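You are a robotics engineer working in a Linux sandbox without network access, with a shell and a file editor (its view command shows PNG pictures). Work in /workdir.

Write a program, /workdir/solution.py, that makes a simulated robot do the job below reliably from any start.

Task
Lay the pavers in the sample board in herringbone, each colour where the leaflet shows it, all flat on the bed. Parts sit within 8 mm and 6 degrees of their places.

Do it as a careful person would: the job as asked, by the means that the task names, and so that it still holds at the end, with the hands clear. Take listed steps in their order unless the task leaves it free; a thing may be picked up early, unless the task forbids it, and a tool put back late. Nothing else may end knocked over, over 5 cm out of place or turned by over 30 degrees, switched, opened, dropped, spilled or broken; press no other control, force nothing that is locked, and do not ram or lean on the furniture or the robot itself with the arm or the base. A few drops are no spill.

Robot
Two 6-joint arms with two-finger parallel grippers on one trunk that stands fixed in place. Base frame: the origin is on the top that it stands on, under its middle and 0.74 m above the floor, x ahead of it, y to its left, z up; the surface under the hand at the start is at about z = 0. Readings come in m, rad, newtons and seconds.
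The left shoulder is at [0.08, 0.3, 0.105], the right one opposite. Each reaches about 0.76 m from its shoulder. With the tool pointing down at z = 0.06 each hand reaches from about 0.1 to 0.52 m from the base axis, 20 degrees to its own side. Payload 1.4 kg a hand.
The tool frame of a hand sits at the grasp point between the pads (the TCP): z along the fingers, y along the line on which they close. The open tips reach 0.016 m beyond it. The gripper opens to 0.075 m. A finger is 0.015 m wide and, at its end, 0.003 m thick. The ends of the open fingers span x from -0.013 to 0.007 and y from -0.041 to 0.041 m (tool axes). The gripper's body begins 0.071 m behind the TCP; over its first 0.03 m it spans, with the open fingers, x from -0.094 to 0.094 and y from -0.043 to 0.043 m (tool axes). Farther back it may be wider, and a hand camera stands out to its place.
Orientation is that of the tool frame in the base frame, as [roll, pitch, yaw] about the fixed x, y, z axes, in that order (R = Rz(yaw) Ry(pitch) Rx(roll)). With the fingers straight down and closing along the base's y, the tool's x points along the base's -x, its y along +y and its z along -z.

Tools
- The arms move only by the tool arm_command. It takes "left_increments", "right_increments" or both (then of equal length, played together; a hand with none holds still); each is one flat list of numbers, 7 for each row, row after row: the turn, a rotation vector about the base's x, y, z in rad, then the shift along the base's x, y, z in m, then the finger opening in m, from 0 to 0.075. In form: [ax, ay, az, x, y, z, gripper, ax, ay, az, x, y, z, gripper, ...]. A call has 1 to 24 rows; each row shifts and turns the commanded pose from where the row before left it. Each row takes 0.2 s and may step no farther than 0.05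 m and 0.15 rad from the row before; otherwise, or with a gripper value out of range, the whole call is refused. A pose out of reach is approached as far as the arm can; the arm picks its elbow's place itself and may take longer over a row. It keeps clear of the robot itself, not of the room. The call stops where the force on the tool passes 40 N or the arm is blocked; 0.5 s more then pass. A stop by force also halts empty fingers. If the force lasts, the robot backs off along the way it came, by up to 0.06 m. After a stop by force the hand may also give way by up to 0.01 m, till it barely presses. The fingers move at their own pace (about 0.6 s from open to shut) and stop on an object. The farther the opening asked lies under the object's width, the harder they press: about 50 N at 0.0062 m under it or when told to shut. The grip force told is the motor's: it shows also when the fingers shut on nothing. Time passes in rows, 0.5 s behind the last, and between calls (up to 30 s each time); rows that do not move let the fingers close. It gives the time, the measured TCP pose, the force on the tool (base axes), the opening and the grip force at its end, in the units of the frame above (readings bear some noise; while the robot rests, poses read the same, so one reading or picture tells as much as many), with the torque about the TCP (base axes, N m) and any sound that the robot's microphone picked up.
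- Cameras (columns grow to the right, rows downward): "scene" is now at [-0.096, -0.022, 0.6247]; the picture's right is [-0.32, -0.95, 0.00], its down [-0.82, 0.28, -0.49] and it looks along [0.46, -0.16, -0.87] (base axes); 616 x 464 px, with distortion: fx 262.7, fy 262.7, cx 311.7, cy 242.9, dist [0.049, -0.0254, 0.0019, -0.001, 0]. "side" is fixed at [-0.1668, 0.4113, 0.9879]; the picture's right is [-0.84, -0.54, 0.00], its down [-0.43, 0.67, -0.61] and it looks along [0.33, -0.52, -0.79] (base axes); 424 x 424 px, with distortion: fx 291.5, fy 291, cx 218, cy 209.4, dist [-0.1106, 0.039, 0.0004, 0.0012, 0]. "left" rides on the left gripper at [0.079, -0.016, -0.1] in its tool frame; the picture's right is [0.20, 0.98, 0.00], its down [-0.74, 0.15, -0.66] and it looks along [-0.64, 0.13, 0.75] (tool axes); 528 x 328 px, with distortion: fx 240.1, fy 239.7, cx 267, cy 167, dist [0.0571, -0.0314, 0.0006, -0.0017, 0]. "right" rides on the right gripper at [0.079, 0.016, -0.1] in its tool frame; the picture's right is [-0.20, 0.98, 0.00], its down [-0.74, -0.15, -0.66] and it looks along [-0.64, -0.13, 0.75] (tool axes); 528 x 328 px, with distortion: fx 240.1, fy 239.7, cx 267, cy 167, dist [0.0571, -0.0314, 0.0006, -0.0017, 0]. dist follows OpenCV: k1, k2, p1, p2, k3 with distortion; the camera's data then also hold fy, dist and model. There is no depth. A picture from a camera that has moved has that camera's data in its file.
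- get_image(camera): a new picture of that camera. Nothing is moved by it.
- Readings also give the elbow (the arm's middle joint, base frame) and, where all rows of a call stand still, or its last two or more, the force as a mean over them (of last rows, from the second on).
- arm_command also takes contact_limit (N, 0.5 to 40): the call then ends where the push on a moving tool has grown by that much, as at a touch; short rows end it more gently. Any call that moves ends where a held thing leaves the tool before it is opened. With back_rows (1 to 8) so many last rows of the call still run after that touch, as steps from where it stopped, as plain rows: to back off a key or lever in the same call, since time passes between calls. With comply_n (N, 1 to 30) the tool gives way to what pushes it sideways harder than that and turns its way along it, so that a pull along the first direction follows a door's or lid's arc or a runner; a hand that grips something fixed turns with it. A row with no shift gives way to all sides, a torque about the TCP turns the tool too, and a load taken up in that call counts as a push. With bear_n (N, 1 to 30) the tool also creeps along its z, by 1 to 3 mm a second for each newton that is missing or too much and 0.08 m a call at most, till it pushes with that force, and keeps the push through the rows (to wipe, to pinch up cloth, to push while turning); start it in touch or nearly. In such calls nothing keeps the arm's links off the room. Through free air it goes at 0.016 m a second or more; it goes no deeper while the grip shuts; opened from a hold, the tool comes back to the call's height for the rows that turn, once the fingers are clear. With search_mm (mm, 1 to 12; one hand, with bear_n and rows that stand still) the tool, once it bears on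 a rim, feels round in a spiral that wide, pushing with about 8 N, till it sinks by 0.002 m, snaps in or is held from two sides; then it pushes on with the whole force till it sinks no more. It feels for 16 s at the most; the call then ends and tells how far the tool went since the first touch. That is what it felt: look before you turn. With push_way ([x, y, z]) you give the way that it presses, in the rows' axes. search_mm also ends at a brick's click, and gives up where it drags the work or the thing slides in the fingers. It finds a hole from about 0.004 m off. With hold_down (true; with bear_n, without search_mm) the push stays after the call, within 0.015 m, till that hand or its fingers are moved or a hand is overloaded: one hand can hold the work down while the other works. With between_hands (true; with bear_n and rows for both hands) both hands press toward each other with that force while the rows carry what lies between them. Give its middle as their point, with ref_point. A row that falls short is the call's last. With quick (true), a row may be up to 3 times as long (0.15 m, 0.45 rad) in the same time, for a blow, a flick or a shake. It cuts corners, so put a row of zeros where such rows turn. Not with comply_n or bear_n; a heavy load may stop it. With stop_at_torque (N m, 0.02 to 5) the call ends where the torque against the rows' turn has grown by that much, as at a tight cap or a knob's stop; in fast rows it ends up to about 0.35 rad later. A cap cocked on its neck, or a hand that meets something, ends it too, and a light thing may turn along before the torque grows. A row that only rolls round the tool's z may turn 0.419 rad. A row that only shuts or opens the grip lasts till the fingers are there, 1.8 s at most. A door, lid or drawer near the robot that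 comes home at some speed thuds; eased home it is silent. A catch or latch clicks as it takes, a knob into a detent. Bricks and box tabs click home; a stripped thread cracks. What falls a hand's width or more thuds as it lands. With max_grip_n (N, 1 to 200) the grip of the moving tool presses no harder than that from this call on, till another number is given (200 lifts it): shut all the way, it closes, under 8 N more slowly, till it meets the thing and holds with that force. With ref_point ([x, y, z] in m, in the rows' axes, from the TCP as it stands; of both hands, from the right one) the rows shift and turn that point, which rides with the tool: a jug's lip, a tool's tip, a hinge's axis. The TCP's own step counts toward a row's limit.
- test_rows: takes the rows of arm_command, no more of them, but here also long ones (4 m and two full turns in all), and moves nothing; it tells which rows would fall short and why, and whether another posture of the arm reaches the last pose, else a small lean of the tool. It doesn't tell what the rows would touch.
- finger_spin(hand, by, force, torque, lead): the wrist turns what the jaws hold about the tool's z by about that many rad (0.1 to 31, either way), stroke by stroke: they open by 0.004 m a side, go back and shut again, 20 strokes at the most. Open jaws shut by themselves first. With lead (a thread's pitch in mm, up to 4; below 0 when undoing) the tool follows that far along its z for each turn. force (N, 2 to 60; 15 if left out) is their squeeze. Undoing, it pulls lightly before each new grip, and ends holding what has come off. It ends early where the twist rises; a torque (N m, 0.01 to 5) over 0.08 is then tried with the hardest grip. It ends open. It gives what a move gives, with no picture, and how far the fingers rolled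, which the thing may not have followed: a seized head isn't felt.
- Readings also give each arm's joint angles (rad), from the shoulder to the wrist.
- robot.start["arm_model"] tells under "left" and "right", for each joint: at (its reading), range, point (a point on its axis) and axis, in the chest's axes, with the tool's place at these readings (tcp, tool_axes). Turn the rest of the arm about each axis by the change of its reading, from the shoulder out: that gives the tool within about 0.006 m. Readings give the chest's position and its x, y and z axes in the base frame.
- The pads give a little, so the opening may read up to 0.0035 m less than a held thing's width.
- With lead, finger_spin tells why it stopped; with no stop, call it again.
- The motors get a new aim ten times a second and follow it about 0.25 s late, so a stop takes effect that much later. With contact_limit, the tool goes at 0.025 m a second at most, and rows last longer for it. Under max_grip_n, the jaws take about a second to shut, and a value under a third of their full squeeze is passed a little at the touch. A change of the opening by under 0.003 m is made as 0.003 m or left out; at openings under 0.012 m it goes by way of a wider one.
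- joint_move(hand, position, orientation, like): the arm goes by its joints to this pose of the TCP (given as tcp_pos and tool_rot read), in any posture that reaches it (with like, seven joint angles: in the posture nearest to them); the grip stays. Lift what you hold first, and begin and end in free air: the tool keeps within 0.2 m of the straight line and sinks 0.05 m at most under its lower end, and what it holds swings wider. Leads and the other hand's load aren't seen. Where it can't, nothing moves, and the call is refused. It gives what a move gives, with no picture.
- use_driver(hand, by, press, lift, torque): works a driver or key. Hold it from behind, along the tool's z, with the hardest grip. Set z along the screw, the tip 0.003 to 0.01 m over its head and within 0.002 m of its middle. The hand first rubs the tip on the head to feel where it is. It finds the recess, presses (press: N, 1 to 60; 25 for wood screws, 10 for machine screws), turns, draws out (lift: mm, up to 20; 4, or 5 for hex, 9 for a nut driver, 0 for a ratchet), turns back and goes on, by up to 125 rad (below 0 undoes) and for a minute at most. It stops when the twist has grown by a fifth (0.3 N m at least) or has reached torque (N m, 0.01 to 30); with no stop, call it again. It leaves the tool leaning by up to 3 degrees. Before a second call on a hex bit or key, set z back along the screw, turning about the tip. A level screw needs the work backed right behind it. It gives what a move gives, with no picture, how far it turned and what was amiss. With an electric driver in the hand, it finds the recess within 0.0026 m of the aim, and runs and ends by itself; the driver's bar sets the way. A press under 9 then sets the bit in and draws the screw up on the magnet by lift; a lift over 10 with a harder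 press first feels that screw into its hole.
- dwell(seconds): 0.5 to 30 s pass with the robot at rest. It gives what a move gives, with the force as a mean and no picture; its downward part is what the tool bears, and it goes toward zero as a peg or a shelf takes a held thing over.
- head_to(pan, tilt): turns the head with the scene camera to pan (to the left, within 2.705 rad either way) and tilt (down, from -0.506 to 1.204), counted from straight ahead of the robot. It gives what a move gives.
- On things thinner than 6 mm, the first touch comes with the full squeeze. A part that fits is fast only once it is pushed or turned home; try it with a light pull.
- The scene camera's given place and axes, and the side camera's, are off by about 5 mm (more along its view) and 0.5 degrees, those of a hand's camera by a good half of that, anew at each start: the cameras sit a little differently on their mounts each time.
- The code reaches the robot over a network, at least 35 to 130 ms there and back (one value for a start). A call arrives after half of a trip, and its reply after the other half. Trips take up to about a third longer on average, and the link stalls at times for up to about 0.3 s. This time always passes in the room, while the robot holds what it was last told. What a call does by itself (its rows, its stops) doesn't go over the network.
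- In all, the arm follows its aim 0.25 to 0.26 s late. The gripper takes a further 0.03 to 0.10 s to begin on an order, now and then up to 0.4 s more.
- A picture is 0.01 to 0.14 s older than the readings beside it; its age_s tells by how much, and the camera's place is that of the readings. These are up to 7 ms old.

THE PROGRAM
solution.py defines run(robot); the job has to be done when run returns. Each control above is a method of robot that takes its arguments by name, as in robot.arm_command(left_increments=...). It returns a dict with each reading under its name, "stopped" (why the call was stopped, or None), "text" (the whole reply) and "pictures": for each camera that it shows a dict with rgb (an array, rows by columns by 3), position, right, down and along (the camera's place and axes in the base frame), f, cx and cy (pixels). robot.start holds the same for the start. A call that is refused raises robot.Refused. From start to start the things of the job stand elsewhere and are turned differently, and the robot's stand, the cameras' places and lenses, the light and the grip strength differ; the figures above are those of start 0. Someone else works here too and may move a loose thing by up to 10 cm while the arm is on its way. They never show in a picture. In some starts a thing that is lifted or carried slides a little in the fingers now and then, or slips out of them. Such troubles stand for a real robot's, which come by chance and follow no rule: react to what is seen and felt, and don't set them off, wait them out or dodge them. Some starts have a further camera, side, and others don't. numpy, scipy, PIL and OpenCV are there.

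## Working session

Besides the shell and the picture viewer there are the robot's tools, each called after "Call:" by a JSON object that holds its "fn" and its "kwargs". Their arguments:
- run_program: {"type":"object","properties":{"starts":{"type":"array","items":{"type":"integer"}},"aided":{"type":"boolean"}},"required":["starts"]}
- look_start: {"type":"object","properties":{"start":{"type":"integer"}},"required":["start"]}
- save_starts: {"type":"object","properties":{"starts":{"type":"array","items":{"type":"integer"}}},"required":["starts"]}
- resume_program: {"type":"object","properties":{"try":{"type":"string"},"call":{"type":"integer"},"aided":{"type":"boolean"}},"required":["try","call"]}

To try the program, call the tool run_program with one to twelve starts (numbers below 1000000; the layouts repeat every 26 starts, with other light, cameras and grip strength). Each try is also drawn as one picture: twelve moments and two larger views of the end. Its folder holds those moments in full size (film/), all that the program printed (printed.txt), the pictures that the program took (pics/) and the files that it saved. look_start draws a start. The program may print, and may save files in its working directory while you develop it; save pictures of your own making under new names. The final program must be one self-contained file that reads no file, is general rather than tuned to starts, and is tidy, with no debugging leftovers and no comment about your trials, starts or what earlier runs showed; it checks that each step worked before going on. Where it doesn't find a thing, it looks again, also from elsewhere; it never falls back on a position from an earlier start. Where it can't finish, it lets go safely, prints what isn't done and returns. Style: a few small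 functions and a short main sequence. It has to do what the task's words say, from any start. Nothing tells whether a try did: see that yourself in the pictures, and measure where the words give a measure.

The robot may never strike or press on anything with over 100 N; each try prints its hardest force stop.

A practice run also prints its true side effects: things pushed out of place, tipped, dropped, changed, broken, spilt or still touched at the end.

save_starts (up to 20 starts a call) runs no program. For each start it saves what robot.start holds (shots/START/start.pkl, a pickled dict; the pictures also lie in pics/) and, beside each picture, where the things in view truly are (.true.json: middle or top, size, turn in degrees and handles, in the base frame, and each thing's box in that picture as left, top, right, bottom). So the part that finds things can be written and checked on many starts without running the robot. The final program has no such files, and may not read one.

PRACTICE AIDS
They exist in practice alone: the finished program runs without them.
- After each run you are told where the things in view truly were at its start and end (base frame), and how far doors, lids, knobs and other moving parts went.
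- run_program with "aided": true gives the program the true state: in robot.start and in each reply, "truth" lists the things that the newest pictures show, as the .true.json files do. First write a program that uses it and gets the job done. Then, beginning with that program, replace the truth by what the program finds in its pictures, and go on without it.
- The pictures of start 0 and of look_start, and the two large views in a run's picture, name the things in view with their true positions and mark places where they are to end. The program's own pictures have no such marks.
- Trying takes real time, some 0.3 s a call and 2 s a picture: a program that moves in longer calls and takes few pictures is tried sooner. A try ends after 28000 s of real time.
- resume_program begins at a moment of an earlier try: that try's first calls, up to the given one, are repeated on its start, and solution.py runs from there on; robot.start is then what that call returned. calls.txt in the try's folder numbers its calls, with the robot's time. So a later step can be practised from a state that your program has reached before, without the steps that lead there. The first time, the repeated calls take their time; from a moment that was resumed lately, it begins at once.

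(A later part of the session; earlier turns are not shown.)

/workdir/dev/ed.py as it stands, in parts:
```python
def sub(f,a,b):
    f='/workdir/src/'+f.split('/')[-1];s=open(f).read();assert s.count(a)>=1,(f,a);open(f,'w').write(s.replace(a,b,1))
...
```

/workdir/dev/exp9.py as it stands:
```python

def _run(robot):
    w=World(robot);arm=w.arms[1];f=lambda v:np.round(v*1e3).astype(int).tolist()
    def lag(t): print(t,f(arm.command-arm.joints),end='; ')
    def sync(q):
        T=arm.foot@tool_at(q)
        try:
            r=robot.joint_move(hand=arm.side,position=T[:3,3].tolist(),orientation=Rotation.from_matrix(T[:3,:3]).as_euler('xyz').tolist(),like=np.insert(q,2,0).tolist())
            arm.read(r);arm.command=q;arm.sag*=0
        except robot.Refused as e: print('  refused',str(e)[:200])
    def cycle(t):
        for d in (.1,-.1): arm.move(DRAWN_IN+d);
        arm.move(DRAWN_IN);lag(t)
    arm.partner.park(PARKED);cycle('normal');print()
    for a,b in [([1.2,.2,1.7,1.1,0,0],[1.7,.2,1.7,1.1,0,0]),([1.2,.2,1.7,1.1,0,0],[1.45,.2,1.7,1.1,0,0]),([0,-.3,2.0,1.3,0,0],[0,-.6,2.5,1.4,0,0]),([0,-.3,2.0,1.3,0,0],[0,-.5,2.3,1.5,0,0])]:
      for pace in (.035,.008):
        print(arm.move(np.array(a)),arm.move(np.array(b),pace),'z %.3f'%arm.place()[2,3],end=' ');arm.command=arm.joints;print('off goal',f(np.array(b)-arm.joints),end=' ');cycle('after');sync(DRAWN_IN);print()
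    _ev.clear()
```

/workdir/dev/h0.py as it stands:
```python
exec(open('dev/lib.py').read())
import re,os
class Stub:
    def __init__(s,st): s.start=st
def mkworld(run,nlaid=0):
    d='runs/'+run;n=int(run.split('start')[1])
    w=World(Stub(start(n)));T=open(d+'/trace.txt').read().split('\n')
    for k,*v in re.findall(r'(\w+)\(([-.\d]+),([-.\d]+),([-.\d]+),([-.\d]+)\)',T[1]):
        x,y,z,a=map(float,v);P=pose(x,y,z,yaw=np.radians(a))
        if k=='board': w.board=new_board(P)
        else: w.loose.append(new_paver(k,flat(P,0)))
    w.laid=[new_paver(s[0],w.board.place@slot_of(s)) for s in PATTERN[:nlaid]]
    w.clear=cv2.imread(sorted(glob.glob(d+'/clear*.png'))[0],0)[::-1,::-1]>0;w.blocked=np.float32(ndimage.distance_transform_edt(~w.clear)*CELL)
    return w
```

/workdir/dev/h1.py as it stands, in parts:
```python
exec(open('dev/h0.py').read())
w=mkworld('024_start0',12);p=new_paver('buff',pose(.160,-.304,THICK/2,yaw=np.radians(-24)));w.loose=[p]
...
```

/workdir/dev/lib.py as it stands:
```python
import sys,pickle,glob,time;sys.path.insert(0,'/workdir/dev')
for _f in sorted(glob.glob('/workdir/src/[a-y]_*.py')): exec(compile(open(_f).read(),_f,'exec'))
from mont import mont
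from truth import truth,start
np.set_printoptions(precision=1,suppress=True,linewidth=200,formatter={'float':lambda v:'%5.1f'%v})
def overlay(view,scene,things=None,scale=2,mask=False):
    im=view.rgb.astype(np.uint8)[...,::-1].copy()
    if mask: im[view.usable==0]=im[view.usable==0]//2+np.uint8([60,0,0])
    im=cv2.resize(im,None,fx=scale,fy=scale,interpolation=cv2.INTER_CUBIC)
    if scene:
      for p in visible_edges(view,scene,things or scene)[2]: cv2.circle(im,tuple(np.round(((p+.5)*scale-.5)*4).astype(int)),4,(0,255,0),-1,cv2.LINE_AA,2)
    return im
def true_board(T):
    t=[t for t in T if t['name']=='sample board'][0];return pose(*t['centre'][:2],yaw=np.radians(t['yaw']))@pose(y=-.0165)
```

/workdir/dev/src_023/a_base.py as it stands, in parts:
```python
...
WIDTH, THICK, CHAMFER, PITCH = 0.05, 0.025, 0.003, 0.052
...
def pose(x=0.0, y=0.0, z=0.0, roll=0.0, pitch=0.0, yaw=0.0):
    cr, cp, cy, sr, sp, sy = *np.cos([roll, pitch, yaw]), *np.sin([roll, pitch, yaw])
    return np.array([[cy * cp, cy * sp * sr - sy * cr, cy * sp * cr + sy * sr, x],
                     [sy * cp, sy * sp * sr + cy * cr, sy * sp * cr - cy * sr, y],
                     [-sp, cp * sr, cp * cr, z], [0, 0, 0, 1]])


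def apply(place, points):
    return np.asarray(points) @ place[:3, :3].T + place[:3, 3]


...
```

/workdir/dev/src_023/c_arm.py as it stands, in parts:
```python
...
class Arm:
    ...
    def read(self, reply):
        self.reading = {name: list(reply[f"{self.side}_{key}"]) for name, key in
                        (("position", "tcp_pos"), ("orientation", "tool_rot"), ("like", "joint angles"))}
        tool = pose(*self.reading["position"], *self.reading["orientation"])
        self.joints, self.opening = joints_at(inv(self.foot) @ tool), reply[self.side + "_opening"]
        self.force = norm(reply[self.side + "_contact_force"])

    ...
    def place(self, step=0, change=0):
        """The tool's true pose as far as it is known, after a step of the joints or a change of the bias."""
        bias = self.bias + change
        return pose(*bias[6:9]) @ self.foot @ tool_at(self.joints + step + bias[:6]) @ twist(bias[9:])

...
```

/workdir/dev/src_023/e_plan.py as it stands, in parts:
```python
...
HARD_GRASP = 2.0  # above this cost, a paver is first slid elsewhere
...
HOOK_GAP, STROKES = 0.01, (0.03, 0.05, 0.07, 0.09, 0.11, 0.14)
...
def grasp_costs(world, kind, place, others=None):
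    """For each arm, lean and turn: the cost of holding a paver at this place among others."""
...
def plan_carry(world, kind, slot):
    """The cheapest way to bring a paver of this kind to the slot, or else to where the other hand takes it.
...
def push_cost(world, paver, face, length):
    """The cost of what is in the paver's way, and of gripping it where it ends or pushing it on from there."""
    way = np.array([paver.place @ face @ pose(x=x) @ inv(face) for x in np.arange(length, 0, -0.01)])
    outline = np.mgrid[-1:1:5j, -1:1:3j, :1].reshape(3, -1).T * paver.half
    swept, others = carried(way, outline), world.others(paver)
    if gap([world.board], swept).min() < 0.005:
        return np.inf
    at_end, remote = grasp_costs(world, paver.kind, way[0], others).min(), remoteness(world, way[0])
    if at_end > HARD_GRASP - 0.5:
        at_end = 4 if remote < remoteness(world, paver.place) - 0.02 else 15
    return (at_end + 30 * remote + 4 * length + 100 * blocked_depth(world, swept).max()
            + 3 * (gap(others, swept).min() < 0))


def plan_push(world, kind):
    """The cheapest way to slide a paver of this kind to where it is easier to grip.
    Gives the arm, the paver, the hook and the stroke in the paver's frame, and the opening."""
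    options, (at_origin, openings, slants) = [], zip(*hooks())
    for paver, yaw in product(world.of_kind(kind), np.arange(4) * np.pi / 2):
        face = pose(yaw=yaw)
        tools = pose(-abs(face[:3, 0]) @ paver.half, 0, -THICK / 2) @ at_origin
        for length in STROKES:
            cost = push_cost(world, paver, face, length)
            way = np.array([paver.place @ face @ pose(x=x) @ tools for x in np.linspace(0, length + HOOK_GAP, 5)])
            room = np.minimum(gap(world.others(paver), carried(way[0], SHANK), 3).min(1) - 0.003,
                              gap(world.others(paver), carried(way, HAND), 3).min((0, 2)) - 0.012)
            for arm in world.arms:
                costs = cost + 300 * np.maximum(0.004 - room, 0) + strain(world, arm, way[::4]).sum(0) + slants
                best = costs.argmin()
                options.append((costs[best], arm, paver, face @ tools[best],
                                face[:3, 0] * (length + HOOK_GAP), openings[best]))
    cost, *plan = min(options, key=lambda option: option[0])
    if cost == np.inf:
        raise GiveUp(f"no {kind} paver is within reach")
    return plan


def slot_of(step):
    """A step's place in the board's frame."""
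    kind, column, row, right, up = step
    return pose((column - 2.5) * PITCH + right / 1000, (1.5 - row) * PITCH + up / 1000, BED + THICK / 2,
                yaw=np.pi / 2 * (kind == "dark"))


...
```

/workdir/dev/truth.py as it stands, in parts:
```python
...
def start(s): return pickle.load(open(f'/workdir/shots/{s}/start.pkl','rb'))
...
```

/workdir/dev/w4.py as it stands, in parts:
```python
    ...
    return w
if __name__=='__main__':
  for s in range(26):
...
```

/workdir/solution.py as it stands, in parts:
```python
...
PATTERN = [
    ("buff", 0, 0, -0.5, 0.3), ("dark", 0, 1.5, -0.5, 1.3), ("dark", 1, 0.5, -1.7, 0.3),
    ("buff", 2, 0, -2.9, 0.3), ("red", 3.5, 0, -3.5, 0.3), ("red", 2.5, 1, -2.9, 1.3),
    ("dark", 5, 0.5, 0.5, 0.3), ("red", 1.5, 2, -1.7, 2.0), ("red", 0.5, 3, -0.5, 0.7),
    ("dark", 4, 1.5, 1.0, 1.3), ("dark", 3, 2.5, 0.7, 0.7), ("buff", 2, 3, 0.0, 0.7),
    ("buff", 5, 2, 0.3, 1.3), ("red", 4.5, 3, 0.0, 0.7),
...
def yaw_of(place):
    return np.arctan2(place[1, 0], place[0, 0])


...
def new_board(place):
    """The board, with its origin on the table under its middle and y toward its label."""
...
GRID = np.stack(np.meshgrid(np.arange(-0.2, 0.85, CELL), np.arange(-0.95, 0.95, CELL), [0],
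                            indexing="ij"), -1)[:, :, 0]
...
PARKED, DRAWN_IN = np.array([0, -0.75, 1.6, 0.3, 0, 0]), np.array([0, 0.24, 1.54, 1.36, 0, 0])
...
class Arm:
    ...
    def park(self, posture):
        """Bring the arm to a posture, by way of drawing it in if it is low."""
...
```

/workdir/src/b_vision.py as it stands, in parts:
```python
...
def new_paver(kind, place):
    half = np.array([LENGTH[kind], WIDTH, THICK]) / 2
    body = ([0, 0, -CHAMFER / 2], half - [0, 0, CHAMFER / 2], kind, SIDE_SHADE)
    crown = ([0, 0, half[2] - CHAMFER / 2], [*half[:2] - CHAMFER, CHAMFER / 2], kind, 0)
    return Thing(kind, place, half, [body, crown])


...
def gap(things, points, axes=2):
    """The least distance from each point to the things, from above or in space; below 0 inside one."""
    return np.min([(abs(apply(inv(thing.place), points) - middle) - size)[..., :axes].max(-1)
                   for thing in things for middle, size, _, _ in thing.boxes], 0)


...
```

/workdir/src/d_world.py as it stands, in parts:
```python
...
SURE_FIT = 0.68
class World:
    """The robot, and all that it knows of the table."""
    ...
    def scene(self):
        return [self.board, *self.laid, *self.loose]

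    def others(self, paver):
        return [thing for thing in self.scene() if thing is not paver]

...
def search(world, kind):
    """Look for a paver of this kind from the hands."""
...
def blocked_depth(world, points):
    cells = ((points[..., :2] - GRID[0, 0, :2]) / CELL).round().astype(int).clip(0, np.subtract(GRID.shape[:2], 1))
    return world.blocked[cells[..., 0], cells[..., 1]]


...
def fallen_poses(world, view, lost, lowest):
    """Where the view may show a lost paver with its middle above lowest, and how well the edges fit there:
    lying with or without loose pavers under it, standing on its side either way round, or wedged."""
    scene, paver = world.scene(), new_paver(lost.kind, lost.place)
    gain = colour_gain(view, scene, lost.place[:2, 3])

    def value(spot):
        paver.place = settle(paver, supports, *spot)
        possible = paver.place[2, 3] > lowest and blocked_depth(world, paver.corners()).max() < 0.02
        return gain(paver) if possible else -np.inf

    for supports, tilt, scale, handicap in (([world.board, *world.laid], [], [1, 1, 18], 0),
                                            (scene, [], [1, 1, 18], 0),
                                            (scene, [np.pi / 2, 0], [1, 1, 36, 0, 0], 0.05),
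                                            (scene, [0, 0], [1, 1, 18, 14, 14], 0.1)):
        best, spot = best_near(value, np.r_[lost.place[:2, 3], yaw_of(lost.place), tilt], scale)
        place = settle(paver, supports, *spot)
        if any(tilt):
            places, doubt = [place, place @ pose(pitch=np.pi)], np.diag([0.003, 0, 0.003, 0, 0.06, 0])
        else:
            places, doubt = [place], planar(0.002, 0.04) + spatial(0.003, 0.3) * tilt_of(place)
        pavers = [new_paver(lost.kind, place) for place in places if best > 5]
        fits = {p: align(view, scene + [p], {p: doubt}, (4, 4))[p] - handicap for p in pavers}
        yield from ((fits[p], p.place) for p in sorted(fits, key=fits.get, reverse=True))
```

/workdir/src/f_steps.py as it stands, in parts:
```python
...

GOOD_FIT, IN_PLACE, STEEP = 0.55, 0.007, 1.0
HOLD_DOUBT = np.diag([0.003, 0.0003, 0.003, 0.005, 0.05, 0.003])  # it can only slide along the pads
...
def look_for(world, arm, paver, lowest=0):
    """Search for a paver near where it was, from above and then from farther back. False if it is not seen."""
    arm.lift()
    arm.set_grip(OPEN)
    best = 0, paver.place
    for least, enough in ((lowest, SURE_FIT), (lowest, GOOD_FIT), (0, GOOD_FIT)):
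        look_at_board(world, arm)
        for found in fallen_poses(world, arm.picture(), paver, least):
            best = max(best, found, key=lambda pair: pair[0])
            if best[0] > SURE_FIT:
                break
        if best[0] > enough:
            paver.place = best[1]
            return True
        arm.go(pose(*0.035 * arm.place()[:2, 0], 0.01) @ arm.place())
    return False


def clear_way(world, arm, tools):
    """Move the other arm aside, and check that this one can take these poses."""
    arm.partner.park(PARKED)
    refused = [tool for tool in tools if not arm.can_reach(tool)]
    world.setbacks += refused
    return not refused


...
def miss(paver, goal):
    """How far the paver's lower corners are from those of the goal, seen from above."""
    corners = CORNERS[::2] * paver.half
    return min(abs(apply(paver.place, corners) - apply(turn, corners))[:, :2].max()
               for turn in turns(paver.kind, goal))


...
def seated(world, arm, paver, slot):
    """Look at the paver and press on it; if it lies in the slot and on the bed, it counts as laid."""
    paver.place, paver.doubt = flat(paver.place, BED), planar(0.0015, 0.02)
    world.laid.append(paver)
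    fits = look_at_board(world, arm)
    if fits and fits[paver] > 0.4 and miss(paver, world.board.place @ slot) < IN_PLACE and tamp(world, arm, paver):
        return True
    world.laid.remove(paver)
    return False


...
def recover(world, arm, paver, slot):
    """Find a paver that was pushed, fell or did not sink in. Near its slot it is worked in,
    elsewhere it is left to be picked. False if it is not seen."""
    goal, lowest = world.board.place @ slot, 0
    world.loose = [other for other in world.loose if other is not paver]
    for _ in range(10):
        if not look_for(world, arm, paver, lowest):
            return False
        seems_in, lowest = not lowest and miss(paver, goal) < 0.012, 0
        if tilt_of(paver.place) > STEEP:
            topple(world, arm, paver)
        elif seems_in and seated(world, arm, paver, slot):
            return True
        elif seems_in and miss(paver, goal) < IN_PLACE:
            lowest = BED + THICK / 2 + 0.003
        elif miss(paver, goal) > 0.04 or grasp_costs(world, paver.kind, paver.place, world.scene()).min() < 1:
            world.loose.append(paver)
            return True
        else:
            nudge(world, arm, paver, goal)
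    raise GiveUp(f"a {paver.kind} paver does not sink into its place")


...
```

```bash
cd /workdir; cat > dev/h2.py <<'E'
import re,glob,pickle,numpy as np
for d in sorted(glob.glob('runs/01[6-9]_*')+glob.glob('runs/02*_*')):
    try: T=open(d+'/trace.txt').read().split('\n')
    except Exception: continue
    last=None;first=True
    for i,l in enumerate(T):
        m=re.search(r' (pick|push) (\w+) (\w+)\((.*?)\)',l)
        if m: last=(m[1],m[2],m[3],np.array(m[4].split(','),float),i,l.split()[0])
        if last and 'align cam' in l and i-last[4]<=3:
            f=float(re.search(r'\] (\S+)',l)[1])
            if f<.45:
                nx=[x for x in T[i:i+14] if 'fallen' in x and 'true' in x]
                if nx:
                    t=np.array(re.search(r'true\((.*?),tilt',nx[-1])[1].split(','),float);foot=np.array([.06,.3 if last[1]=='left' else -.3])
                    print(d[5:],last[5],last[0],last[2],last[3],'->',t,'d %.0f'%(np.linalg.norm(t[:2]-last[3][:2])*1e3),'r %.2f %.2f'%(np.linalg.norm(last[3][:2]-foot),np.linalg.norm(t[:2]-foot)))
            last=None
E
python dev/h2.py
```

```text
018_start19 104 pick dark [ 1.59e-01 -1.21e-01  1.30e-02 -4.50e+01] -> [ 1.61e-01 -2.20e-01  1.30e-02  1.35e+02] d 99 r 0.43 0.53
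018_start19 868 push dark [-1.16e-01  3.56e-01  1.30e-02  9.00e+01] -> [0.109 0.03  0.013 1.   ] d 396 r 0.18 0.27
018_start19 911 push dark [-1.17e-01  2.44e-01  1.30e-02  9.00e+01] -> [0.109 0.03  0.013 1.   ] d 311 r 0.19 0.27
018_start19 953 pick dark [-1.17e-01  3.61e-01  1.30e-02  9.00e+01] -> [0.109 0.03  0.013 1.   ] d 401 r 0.19 0.27
018_start19 992 pick dark [-1.17e-01 -3.62e-01  1.30e-02 -9.00e+01] -> [-7.00e-03 -9.10e-02  1.30e-02  1.23e+02] d 292 r 0.19 0.22
018_start24 72 pick dark [0.283 0.017 0.013 1.   ] -> [0.258 0.085 0.013 9.   ] d 72 r 0.39 0.43
021_start0 26 pick buff [ 0.24   0.067  0.013 -3.   ] -> [1.66e-01 1.70e-02 1.30e-02 8.40e+01] d 89 r 0.41 0.33
022_start15 26 pick buff [3.89e-01 3.99e-01 1.30e-02 3.20e+01] -> [4.29e-01 3.35e-01 1.30e-02 1.18e+02] d 75 r 0.34 0.37
022_start3 457 pick red [0.099 0.51  0.013 0.   ] -> [5.20e-02 5.03e-01 1.30e-02 1.80e+02] d 48 r 0.21 0.20
022_start8 325 pick dark [0.344 0.146 0.013 1.   ] -> [0.36  0.066 0.013 3.   ] d 82 r 0.32 0.38
023_start16 26 pick buff [ 3.92e-01 -9.00e-02  1.30e-02 -1.62e+02] -> [ 3.68e-01 -2.50e-02  1.30e-02 -1.61e+02] d 69 r 0.51 0.45
023_start7 855 pick dark [ 0.328 -0.095  0.013  8.   ] -> [ 0.329 -0.118  0.025 10.   ] d 23 r 0.48 0.50
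023_start7 966 pick dark [ 0.328 -0.095  0.013  8.   ] -> [ 0.329 -0.118  0.025 10.   ] d 23 r 0.34 0.32
023_start7 1185 push dark [ 0.327 -0.092  0.013  8.   ] -> [ 0.329 -0.118  0.025 10.   ] d 26 r 0.34 0.32
023_start7 1204 push dark [ 0.322 -0.093  0.013  8.   ] -> [ 0.329 -0.118  0.025 10.   ] d 26 r 0.33 0.32
023_start7 1537 push dark [ 0.321 -0.094  0.013  7.   ] -> [ 0.329 -0.118  0.025 10.   ] d 25 r 0.33 0.32
023_start7 1672 pick dark [ 0.315 -0.122  0.013 11.   ] -> [ 0.329 -0.118  0.025 10.   ] d 15 r 0.31 0.32
023_start7 2119 push dark [ 0.323 -0.09   0.013  8.   ] -> [ 0.329 -0.117  0.025 10.   ] d 28 r 0.34 0.33
023_start7 2231 push dark [ 0.325 -0.092  0.013  8.   ] -> [ 0.329 -0.117  0.025 10.   ] d 25 r 0.34 0.33
024_start0 160 pick buff [ 1.44e-01 -2.07e-01  1.30e-02 -2.80e+01] -> [ 1.54e-01 -2.93e-01  1.30e-02  6.50e+01] d 87 r 0.13 0.09
024_start1 67 pick dark [ 0.138 -0.553  0.013  0.   ] -> [ 0.179 -0.486  0.013 -4.   ] d 79 r 0.26 0.22
024_start20 157 pick dark [1.87e-01 6.39e-01 1.30e-02 1.00e+02] -> [ 2.07e-01  7.19e-01  1.30e-02 -8.10e+01] d 82 r 0.36 0.44
```

```bash
cd /workdir; cat > dev/h3.py <<'E'
exec(open('dev/h0.py').read())
import multiprocessing as mp
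runs={}
for d in sorted(glob.glob('runs/02[1-4]_*')): runs[int(d.split('start')[1])]=d[5:]
def moved(n,count):
    w=mkworld(runs[n]);r=np.random.default_rng(n);out=[]
    for p in list(w.loose):
        for _ in range(count):
            a,d=r.uniform(0,2*np.pi),r.uniform(.05,.1);q=new_paver(p.kind,pose(d*np.cos(a),d*np.sin(a))@p.place)
            pts=apply(q.place,q.points)
            if gap(w.others(p),pts).min()<.008 or blocked_depth(w,pts).max()>.012 or norm(pts[:,:2],axis=1).min()<.05: continue
            if min((abs(pts[:,:2]-a.foot[:2,3])-[.045,.1]).max(1).min() for a in w.arms)<0: continue
            out.append(q)
    return w,out
def one(n):
    w,Q=moved(n,8);res=[]
    for q in Q:
        w.loose=[q];g=grasp_costs(w,q.kind,q.place,w.others(q)).min();c=None
        if g>HARD_GRASP:
            try: c=plan_push(w,q.kind)[0]
            except GiveUp: c=np.inf
        res.append((n,q.kind,q.place,g,c))
    return res
if __name__=='__main__':
    src=open('src/e_plan.py').read();src=src[src.index('def plan_push'):src.index('def slot_of')].replace('return plan','return [cost]+plan');exec(src)
    print(sorted(runs));R=[x for r in mp.Pool(2).map(one,sorted(runs),1) for x in r];pickle.dump(R,open('/tmp/moved.pkl','wb'))
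    print(len(R),'easy',sum(r[4] is None for r in R))
E
OMP_NUM_THREADS=1 OPENBLAS_NUM_THREADS=1 timeout 575 python dev/h3.py
```

```text
[0, 1, 2, 3, 4, 5, 6, 7, 8, 9, 10, 11, 12, 13, 14, 15, 16, 17, 18, 19, 20, 21, 22, 24, 25]
1623 easy 1262
```

```bash
cd /workdir; cat > dev/h4.py <<'E'
exec(open('dev/h0.py').read())
R=pickle.load(open('/tmp/moved.pkl','rb'))
im=np.full((1000,1900,3),255,np.uint8);px=lambda p:(int(950-p[1]*1000),int(820-p[0]*1000))
for c in ((0,0),(.06,.3),(.06,-.3)): cv2.circle(im,px(c),45,(0,0,0),2)
for n,k,P,g,c in R:
    col=(200,200,200) if c is None else (0,160,0) if c<6 else (255,128,0) if c<12 else (0,165,255) if c<30 else (0,0,255) if c<np.inf else (0,0,0)
    cv2.circle(im,px(P[:2,3]),3 if c is None else 6,col,-1)
    if c is not None and c>12 and g<np.inf: cv2.circle(im,px(P[:2,3]),10,(255,0,255),2)
cv2.imwrite('/tmp/a.png',im)
C=np.array([r[4] for r in R if r[4] is not None]);G=np.array([r[3] for r in R if r[4] is not None])
for a,b in ((0,6),(6,12),(12,30),(30,1e9),(1e9,np.inf)): m=(C>a)&(C<=b);print(a,b,m.sum(),'with finite grasp',(G[m]<np.inf).sum(),np.sort(G[m][G[m]<np.inf])[::3])
E
python dev/h4.py
```

```text
0 6 301 with finite grasp 36 [  2.0   2.1   2.1   2.2   2.4   2.5   2.7   2.8   2.9   3.3   4.0   4.6]
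6 12 41 with finite grasp 3 [  2.0]
12 30 11 with finite grasp 0 []
30 1000000000.0 0 with finite grasp 0 []
1000000000.0 inf 8 with finite grasp 0 []
```

View /tmp/a.png

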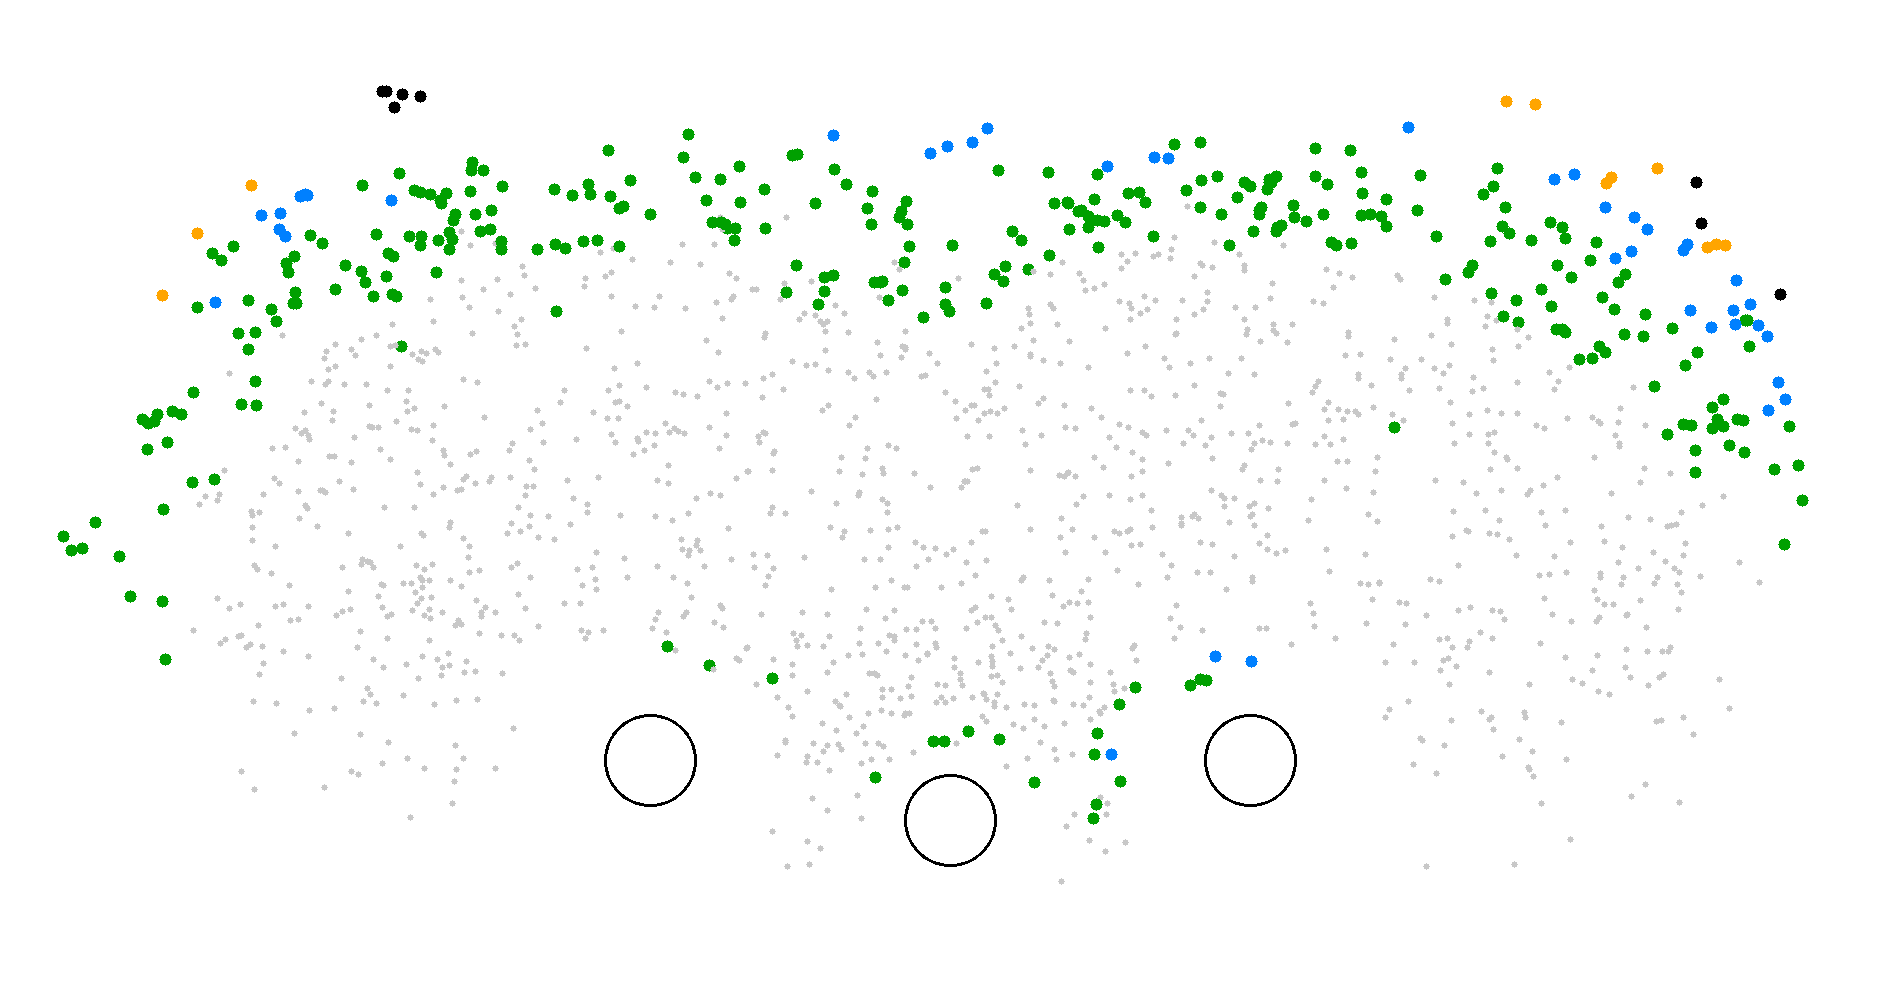

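```bash
cd /workdir; cat > dev/h5.py <<'E'
exec(open('dev/h0.py').read())
import multiprocessing as mp
runs={}
for d in sorted(glob.glob('runs/02[1-4]_*')): runs[int(d.split('start')[1])]=d[5:]
src=open('src/e_plan.py').read();src=src[src.index('def plan_push'):src.index('def slot_of')].replace('return plan','return [cost]+plan');exec(src)
def one(n):
    w=mkworld(runs[n],7);r=np.random.default_rng(n);res=[];loose=[p for p in w.loose if r.random()<.5]
    while len(res)<60:
        a=min(w.arms,key=lambda a:norm(a.foot[:2,3]-w.board.place[:2,3]));t=r.uniform(-1.4,1.4);rad=r.normal(.29,.03)
        q=new_paver(['red','red','buff'][len(res)%3],pose(*(a.foot[:2,3]+rad*np.array([np.cos(t),np.sin(t)])),THICK/2,yaw=r.uniform(0,7)))
        pts=apply(q.place,q.points);w.loose=[new_paver('dark',p.place) for p in loose]
        if gap(w.scene(),pts).min()<0 or blocked_depth(w,pts).max()>.012: continue
        w.loose.append(q);steps=[]
        for k in range(5):
            g=grasp_costs(w,q.kind,q.place,w.others(q)).min()
            if g<=HARD_GRASP: break
            try: c,arm,p,hook,stroke,op=plan_push(w,q.kind)
            except GiveUp: steps.append(np.inf);break
            w.setbacks.append(q.place@hook);steps.append(c);q.place=q.place@pose(*stroke*(1-HOOK_GAP/norm(stroke)))
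        w.setbacks=[]
        res.append((n,q.kind,gap([w.board],pts).min(),g,steps))
    return res
R=[x for r in mp.Pool(2).map(one,sorted(runs),1) for x in r]
print(len(R),'easy',sum(not r[4] for r in R),'pushed',sum(bool(r[4]) and r[3]<=2 for r in R))
for r in R:
    if r[4] and (r[3]>2 or len(r[4])>1): print(r[0],r[1],'gap %.0f g %.1f'%(r[2]*1e3,r[3]),np.round(r[4],1))
E
OMP_NUM_THREADS=1 OPENBLAS_NUM_THREADS=1 timeout 575 python dev/h5.py
```

```text
1500 easy 1443 pushed 57
25 red gap 1 g 0.0 [ 20.6   3.3]
```

```bash
cd /workdir; python - <<'E'
import cv2,numpy as np
ims=[cv2.imread('runs/024_start6/ov%04d%s.jpg'%(n,s)) for n,s in ((533,'c'),(534,'h'),(537,'c'),(538,'h'),(540,'c'),(541,'h'))]
ims=[cv2.resize(i,None,fx=.75,fy=.75,interpolation=cv2.INTER_AREA) if i is not None else np.zeros((492,792,3),np.uint8) for i in ims]
cv2.imwrite('/tmp/a.png',np.vstack([np.hstack(ims[k:k+2]) for k in (0,2,4)]))
E
awk '$1>=961 && $1<=1100' runs/024_start5/trace.txt | grep -v "  align" | grep -v "  go" | cut -c1-170 | head -70
```

```text
 961 1303.6 !! DROP#13 [-19, -1, 3]
 969 1313.1 fallen 0.51 buff(0.457,-0.324,0.043,-16) tilt 9 true(0.454,-0.324,0.037,-85,tilt 90) 0
 969 1313.1 fallen 0.51 buff(0.457,-0.324,0.043,-16) tilt 9 true(0.454,-0.324,0.037,-85,tilt 90) 0
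 969 1313.1 fallen 0.63 buff(0.461,-0.323,0.037,94) tilt 90 true(0.454,-0.324,0.037,-85,tilt 90) 0
 969 1313.1 fallen 0.55 buff(0.459,-0.323,0.037,-86) tilt 90 true(0.454,-0.324,0.037,-85,tilt 90) 0
 969 1313.1 fallen 0.42 buff(0.455,-0.325,0.050,87) tilt 29 true(0.454,-0.324,0.037,-85,tilt 90) 0
 973 1335.6 fallen 0.54 buff(0.459,-0.324,0.042,-5) tilt 11 true(0.454,-0.324,0.037,-85,tilt 90) 0
 973 1335.6 fallen 0.54 buff(0.459,-0.324,0.042,-5) tilt 11 true(0.454,-0.324,0.037,-85,tilt 90) 0
 973 1335.6 fallen 0.64 buff(0.462,-0.323,0.037,95) tilt 90 true(0.454,-0.324,0.037,-85,tilt 90) 0
 973 1335.6 fallen 0.61 buff(0.459,-0.323,0.037,-85) tilt 90 true(0.454,-0.324,0.037,-85,tilt 90) 0
 973 1335.6 fallen 0.72 buff(0.459,-0.322,0.041,11) tilt 87 true(0.454,-0.324,0.037,-85,tilt 90) 0
 973 1335.6 !! topple
 981 1366.3   feel [493.4 -319.0  74.6] at [492.8 -318.2  75.3] [1.3, -0.3, 0.6]
 983 1368.6   feel [493.4 -319.0  56.6] at [493.5 -318.4  55.1] [1.1, -0.8, 0.9]
 985 1370.0   feel [493.4 -319.0  56.6] at [493.5 -318.3  55.0] [1.2, -0.5, 1.2]
 988 1375.2   feel [443.6 -323.9  56.6] at [447.7 -321.3  59.6] [2.7, 0.1, 0.2]
 990 1376.9   feel [443.6 -323.9  56.6] at [449.4 -323.8  58.3] [4.3, 0.4, 1.6]
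 995 1381.1 fallen 0.64 buff(0.439,-0.324,0.046,4) tilt 47 true(0.438,-0.326,0.037,-79,tilt 45) 0
 995 1381.1 fallen 0.64 buff(0.439,-0.324,0.046,4) tilt 47 true(0.438,-0.326,0.037,-79,tilt 45) 0
 995 1381.1 fallen 0.15 buff(0.442,-0.321,0.037,97) tilt 90 true(0.438,-0.326,0.037,-79,tilt 45) 0
 995 1381.1 fallen 0.13 buff(0.440,-0.322,0.037,-81) tilt 90 true(0.438,-0.326,0.037,-79,tilt 45) 0
 995 1381.1 fallen 0.64 buff(0.442,-0.322,0.041,19) tilt 47 true(0.438,-0.326,0.037,-79,tilt 45) 0
 998 1400.2 fallen 0.74 buff(0.439,-0.323,0.042,20) tilt 44 true(0.438,-0.326,0.037,-79,tilt 45) 0
 998 1400.2 !! nudge
1005 1413.5   feel [401.2 -314.2  78.1] at [398.7 -315.6  74.6] [1.1, -0.3, -0.7]
1008 1418.1   feel [401.2 -314.2  41.0] at [402.0 -314.2  41.9] [0.4, -0.3, 0.5]
1010 1419.8   feel [401.2 -314.2  41.0] at [399.8 -313.3  39.1] [-1.1, -1.6, 0.2]
1013 1423.8   feel [428.3 -311.1  41.0] at [418.0 -310.0  43.0] [-5.1, -0.1, -0.5]
1015 1425.8   feel [428.3 -311.1  41.0] at [418.6 -310.6  44.1] [-6.6, -1.1, 1.8]
1020 1431.0 fallen 0.74 buff(0.445,-0.319,0.040,-3) tilt 38 true(0.442,-0.320,0.036,-89,tilt 39) 0
1020 1431.0 !! nudge
1027 1443.7   feel [409.6 -336.7  74.5] at [412.4 -337.0  78.0] [-3.4, 0.4, -1.6]
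1030 1448.0   feel [409.6 -336.7  41.0] at [411.1 -337.0  42.6] [-0.4, -0.2, 1.7]
1032 1449.6   feel [409.6 -336.7  41.0] at [410.2 -337.0  40.9] [0.2, 0.6, 0.3]
1035 1453.4   feel [430.9 -334.2  41.0] at [420.7 -336.5  42.6] [-5.6, 0.4, 0.9]
1037 1455.4   feel [430.9 -334.2  41.0] at [421.1 -336.4  43.6] [-6.2, -0.8, 1.4]
1042 1460.4 fallen 0.86 buff(0.449,-0.318,0.036,8) tilt 36 true(0.443,-0.319,0.035,-81,tilt 33) 0
1042 1460.4 !! nudge
1049 1473.1   feel [413.0 -316.9  69.3] at [412.8 -317.6  72.1] [-4.0, -0.3, -0.6]
1052 1477.4   feel [413.0 -316.9  41.0] at [412.6 -316.2  41.8] [0.8, -0.2, 1.1]
1054 1479.0   feel [413.0 -316.9  41.0] at [412.4 -316.3  41.7] [-0.2, -0.1, 1.7]
1057 1482.6   feel [428.7 -315.1  41.0] at [417.0 -314.8  44.8] [-5.6, -0.2, 2.6]
1059 1484.8   feel [428.7 -315.1  41.0] at [417.6 -313.8  45.7] [-7.9, 1.0, 3.5]
1064 1489.4 fallen 0.67 buff(0.449,-0.317,0.025,9) tilt 0 true(0.443,-0.318,0.034,-81,tilt 30) 0
1064 1489.4 fallen 0.67 buff(0.449,-0.317,0.025,9) tilt 0 true(0.443,-0.318,0.034,-81,tilt 30) 0
1064 1489.4 fallen 0.36 buff(0.439,-0.317,0.037,-83) tilt 90 true(0.443,-0.318,0.034,-81,tilt 30) 0
1064 1489.4 fallen 0.30 buff(0.434,-0.318,0.037,98) tilt 90 true(0.443,-0.318,0.034,-81,tilt 30) 0
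1064 1489.4 fallen 0.58 buff(0.445,-0.317,0.041,6) tilt 36 true(0.443,-0.318,0.034,-81,tilt 30) 0
1068 1510.4 fallen 0.74 buff(0.445,-0.317,0.040,5) tilt 33 true(0.443,-0.318,0.034,-81,tilt 30) 0
1068 1510.4 !! nudge
1075 1523.0   feel [410.1 -324.1  72.2] at [409.9 -325.1  72.7] [0.2, 0.1, 1.9]
1077 1526.0   feel [410.1 -324.1  41.0] at [411.8 -323.9  43.6] [0.7, -0.8, 1.0]
1079 1527.6   feel [410.1 -324.1  41.0] at [409.9 -323.2  41.2] [-0.2, -1.0, 0.5]
1082 1531.2   feel [429.7 -321.9  41.0] at [429.7 -321.5  40.3] [-1.8, 0.0, 0.3]
1084 1532.8   feel [429.7 -321.9  41.0] at [430.0 -321.4  40.3] [-2.3, 0.0, -0.2]
1089 1537.4 fallen 0.64 buff(0.450,-0.317,0.025,7) tilt 0 true(0.443,-0.318,0.025,-84,tilt 0) 0
1089 1537.4 fallen 0.64 buff(0.450,-0.317,0.025,7) tilt 0 true(0.443,-0.318,0.025,-84,tilt 0) 0
1089 1537.4 fallen 0.39 buff(0.436,-0.320,0.037,-84) tilt 90 true(0.443,-0.318,0.025,-84,tilt 0) 0
1089 1537.4 fallen 0.31 buff(0.438,-0.320,0.037,95) tilt 90 true(0.443,-0.318,0.025,-84,tilt 0) 0
1089 1537.4 fallen 0.35 buff(0.449,-0.316,0.035,101) tilt 27 true(0.443,-0.318,0.025,-84,tilt 0) 0
1093 1559.3 fallen 0.47 buff(0.448,-0.317,0.036,-81) tilt 29 true(0.443,-0.318,0.025,-84,tilt 0) 0
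1093 1559.3 fallen 0.47 buff(0.448,-0.317,0.036,-81) tilt 29 true(0.443,-0.318,0.025,-84,tilt 0) 0
1093 1559.3 fallen 0.44 buff(0.433,-0.319,0.037,96) tilt 90 true(0.443,-0.318,0.025,-84,tilt 0) 0
1093 1559.3 fallen 0.21 buff(0.438,-0.319,0.037,-83) tilt 90 true(0.443,-0.318,0.025,-84,tilt 0) 0
1093 1559.3 fallen 0.63 buff(0.448,-0.318,0.037,94) tilt 31 true(0.443,-0.318,0.025,-84,tilt 0) 0
1098 1589.2   feel [451.5 -316.5  33.0] at [450.6 -319.5  38.1] [-3.4, 0.4, 1.2]
1100 1592.6 tamp True 1.1 [-3.4, 0.4, 1.2] true(0.444,-0.318,0.025,-83,tilt 0)
1100 1592.6 laid True -0.2,0.8,-0.6 | -0.8,3.1,-0.9 | -0.4,0.7,0.2 | -0.8,1.1,-0.1 | -1.4,0.4,1.6 | -0.3,-2.7,-0.2 | 2.1,1.3,0.6 | -1.2,0.1,-2.8 | -0.6,0.1,-0.4 | 1.1,0.4
1100 1592.6 !! recover True
1100 1592.6 ==== FILL 14 ('red', 4.5, 3, 0.0, 0.7)
```

View /tmp/a.png

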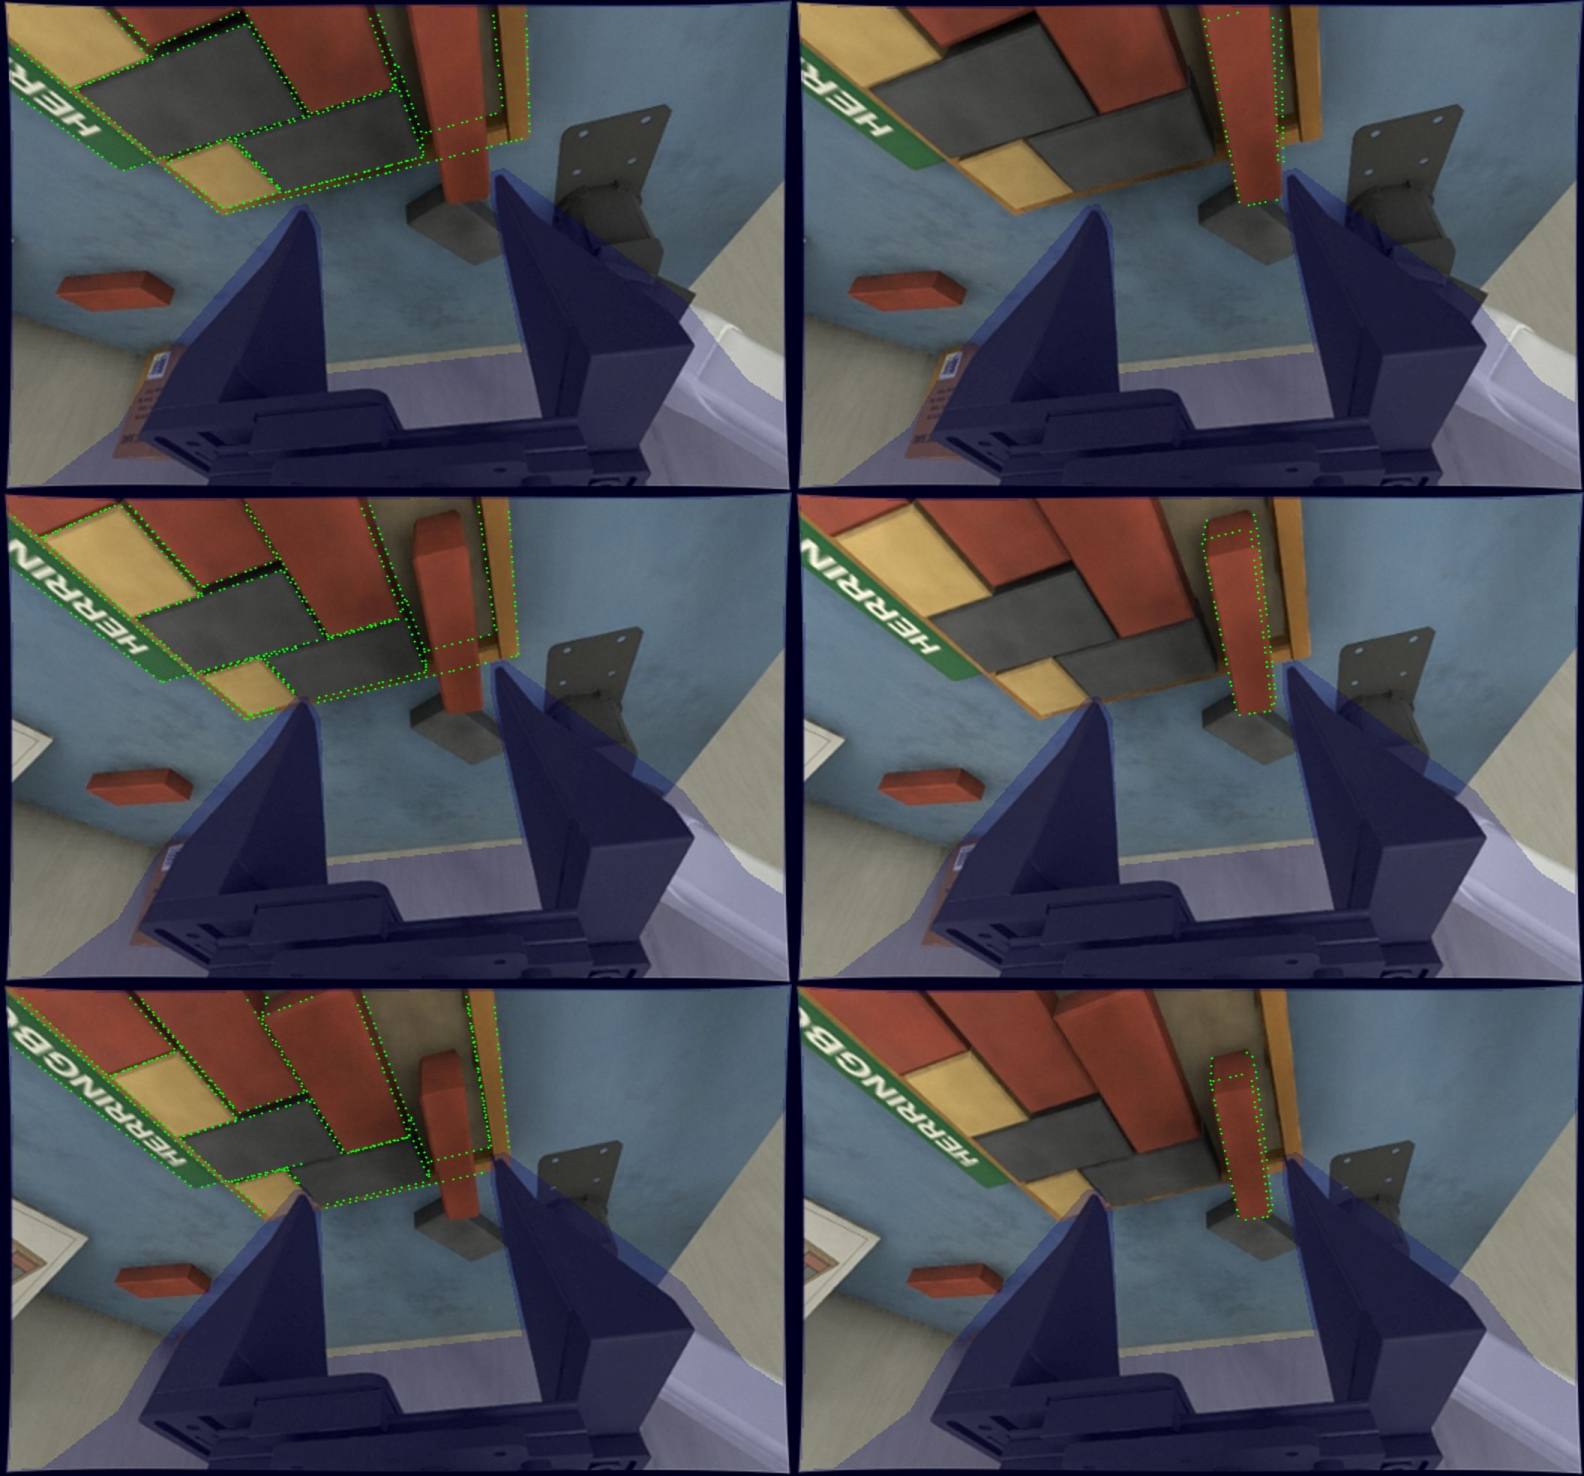

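```bash
cd /workdir; for d in runs/02[1-4]_*; do head -1 $d/trace.txt | grep -v "survey 14 + 0" | sed "s|^|$d|"; done; grep -h -o "[a-z]*(0\.[67][0-9]*,0\.5[^)]*)" runs/02[1-4]_*/trace.txt | sort | uniq -c | head; grep -l "(0\.[67][0-9]*,0\.5" runs/02[1-4]_*/trace.txt
```

```text
runs/021_start17  24   35.0 !! survey 13 + 0
runs/022_start17  24   34.6 !! survey 13 + 0
      2 red(0.642,0.594,0.013,123)
runs/022_start13/trace.txt
```

```bash
cd /workdir; python - <<'E'
exec(open('dev/ed.py').read())
sub('e_plan.py','''    if gap([world.board], swept).min() < 0.005:
        return np.inf''','''    if gap([world.board], swept).min() < min(0.005, gap([world.board], apply(paver.place, outline)).min() - 0.002):
        return np.inf''')
sub('f_steps.py','((lowest, SURE_FIT), (lowest, GOOD_FIT), (0, GOOD_FIT))','((lowest, SURE_FIT), (lowest, GOOD_FIT), (0, POOR_FIT))')
sub('f_steps.py','GOOD_FIT, IN_PLACE, STEEP = 0.55, 0.007, 1.0','GOOD_FIT, POOR_FIT, IN_PLACE, STEEP = 0.55, 0.4, 0.007, 1.0')
sub('f_steps.py','fits[paver] > 0.4 and','fits[paver] > POOR_FIT and')
sub('d_world.py','[1, 1, 36, 0, 0]','[1, 1, 36, 0, 4]')
sub('d_world.py','np.diag([0.003, 0, 0.003, 0, 0.06, 0])','np.diag([0.003, 0.001, 0.003, 0.02, 0.06, 0.04])')
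sub('f_steps.py','''        elif miss(paver, goal) > 0.04 or grasp_costs(world, paver.kind, paver.place, world.scene()).min() < 1:''',
'''        elif (gap([world.board], apply(paver.place, paver.points)).min() > -0.004
              or grasp_costs(world, paver.kind, paver.place, world.scene()).min() < 1):''')
import pickle,numpy as np,glob,re
exec(open('dev/h0.py').read())
runs={}
for d in sorted(glob.glob('runs/02[1-4]_*')): runs[int(d.split('start')[1])]=d[5:]
R=[r for r in pickle.load(open('/tmp/moved.pkl','rb')) if r[4] is not None and r[2][0,3]<.2 and abs(r[2][1,3])<.5]
f=lambda P:[round(float(v),3) for v in (*P[:2,3],yaw_of(P))]
C=[(k,f(P),f(mkworld(runs[n]).board.place)) for n,k,P,g,c in R]+[('buff',[.16,-.304,-.419],[.32,-.271,-1.536])]
print(len(C))
open('dev/exp12.py','w').write('\n_C='+repr(C)+'''
def _run(robot):
    w=World(robot);w.blocked=np.zeros(GRID.shape[:2],np.float32);part=_PART[round(abs(robot.start['left_tcp_pos'][0]),3)] if 0 else None
    for a in w.arms: a.park(PARKED)
    for kind,p,b in _C:
        w.board=new_board(pose(*b[:2],yaw=b[2]));w.laid=[new_paver(s[0],w.board.place@slot_of(s)) for s in PATTERN[:12]]
        q=new_paver(kind,pose(*p[:2],THICK/2,yaw=p[2]));w.loose=[q];w.setbacks=[];s=''
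        for k in range(45):
            try:
                if plan_carry(w,kind,w.board.place@slot_of(PATTERN[12 if kind=='buff' else 13])): s+=' carry';break
                arm,paver,hook,stroke,op=plan_push(w,kind)
            except GiveUp as e: s+=' '+str(e);break
            if clear_way(w,arm,[paver.place@hook,paver.place@pose(*stroke)@hook]):
                q.place=q.place@pose(*stroke*(1-HOOK_GAP/norm(stroke)));s+=' %s(%.2f,%.2f)'%(arm.side[0],*q.place[:2,3])
            else: s+='x'
        print(kind,p,s)
''')
E
dev/mk.sh; cat dev/exp12.py >> solution.py
```

```text
23
1522 solution.py
```

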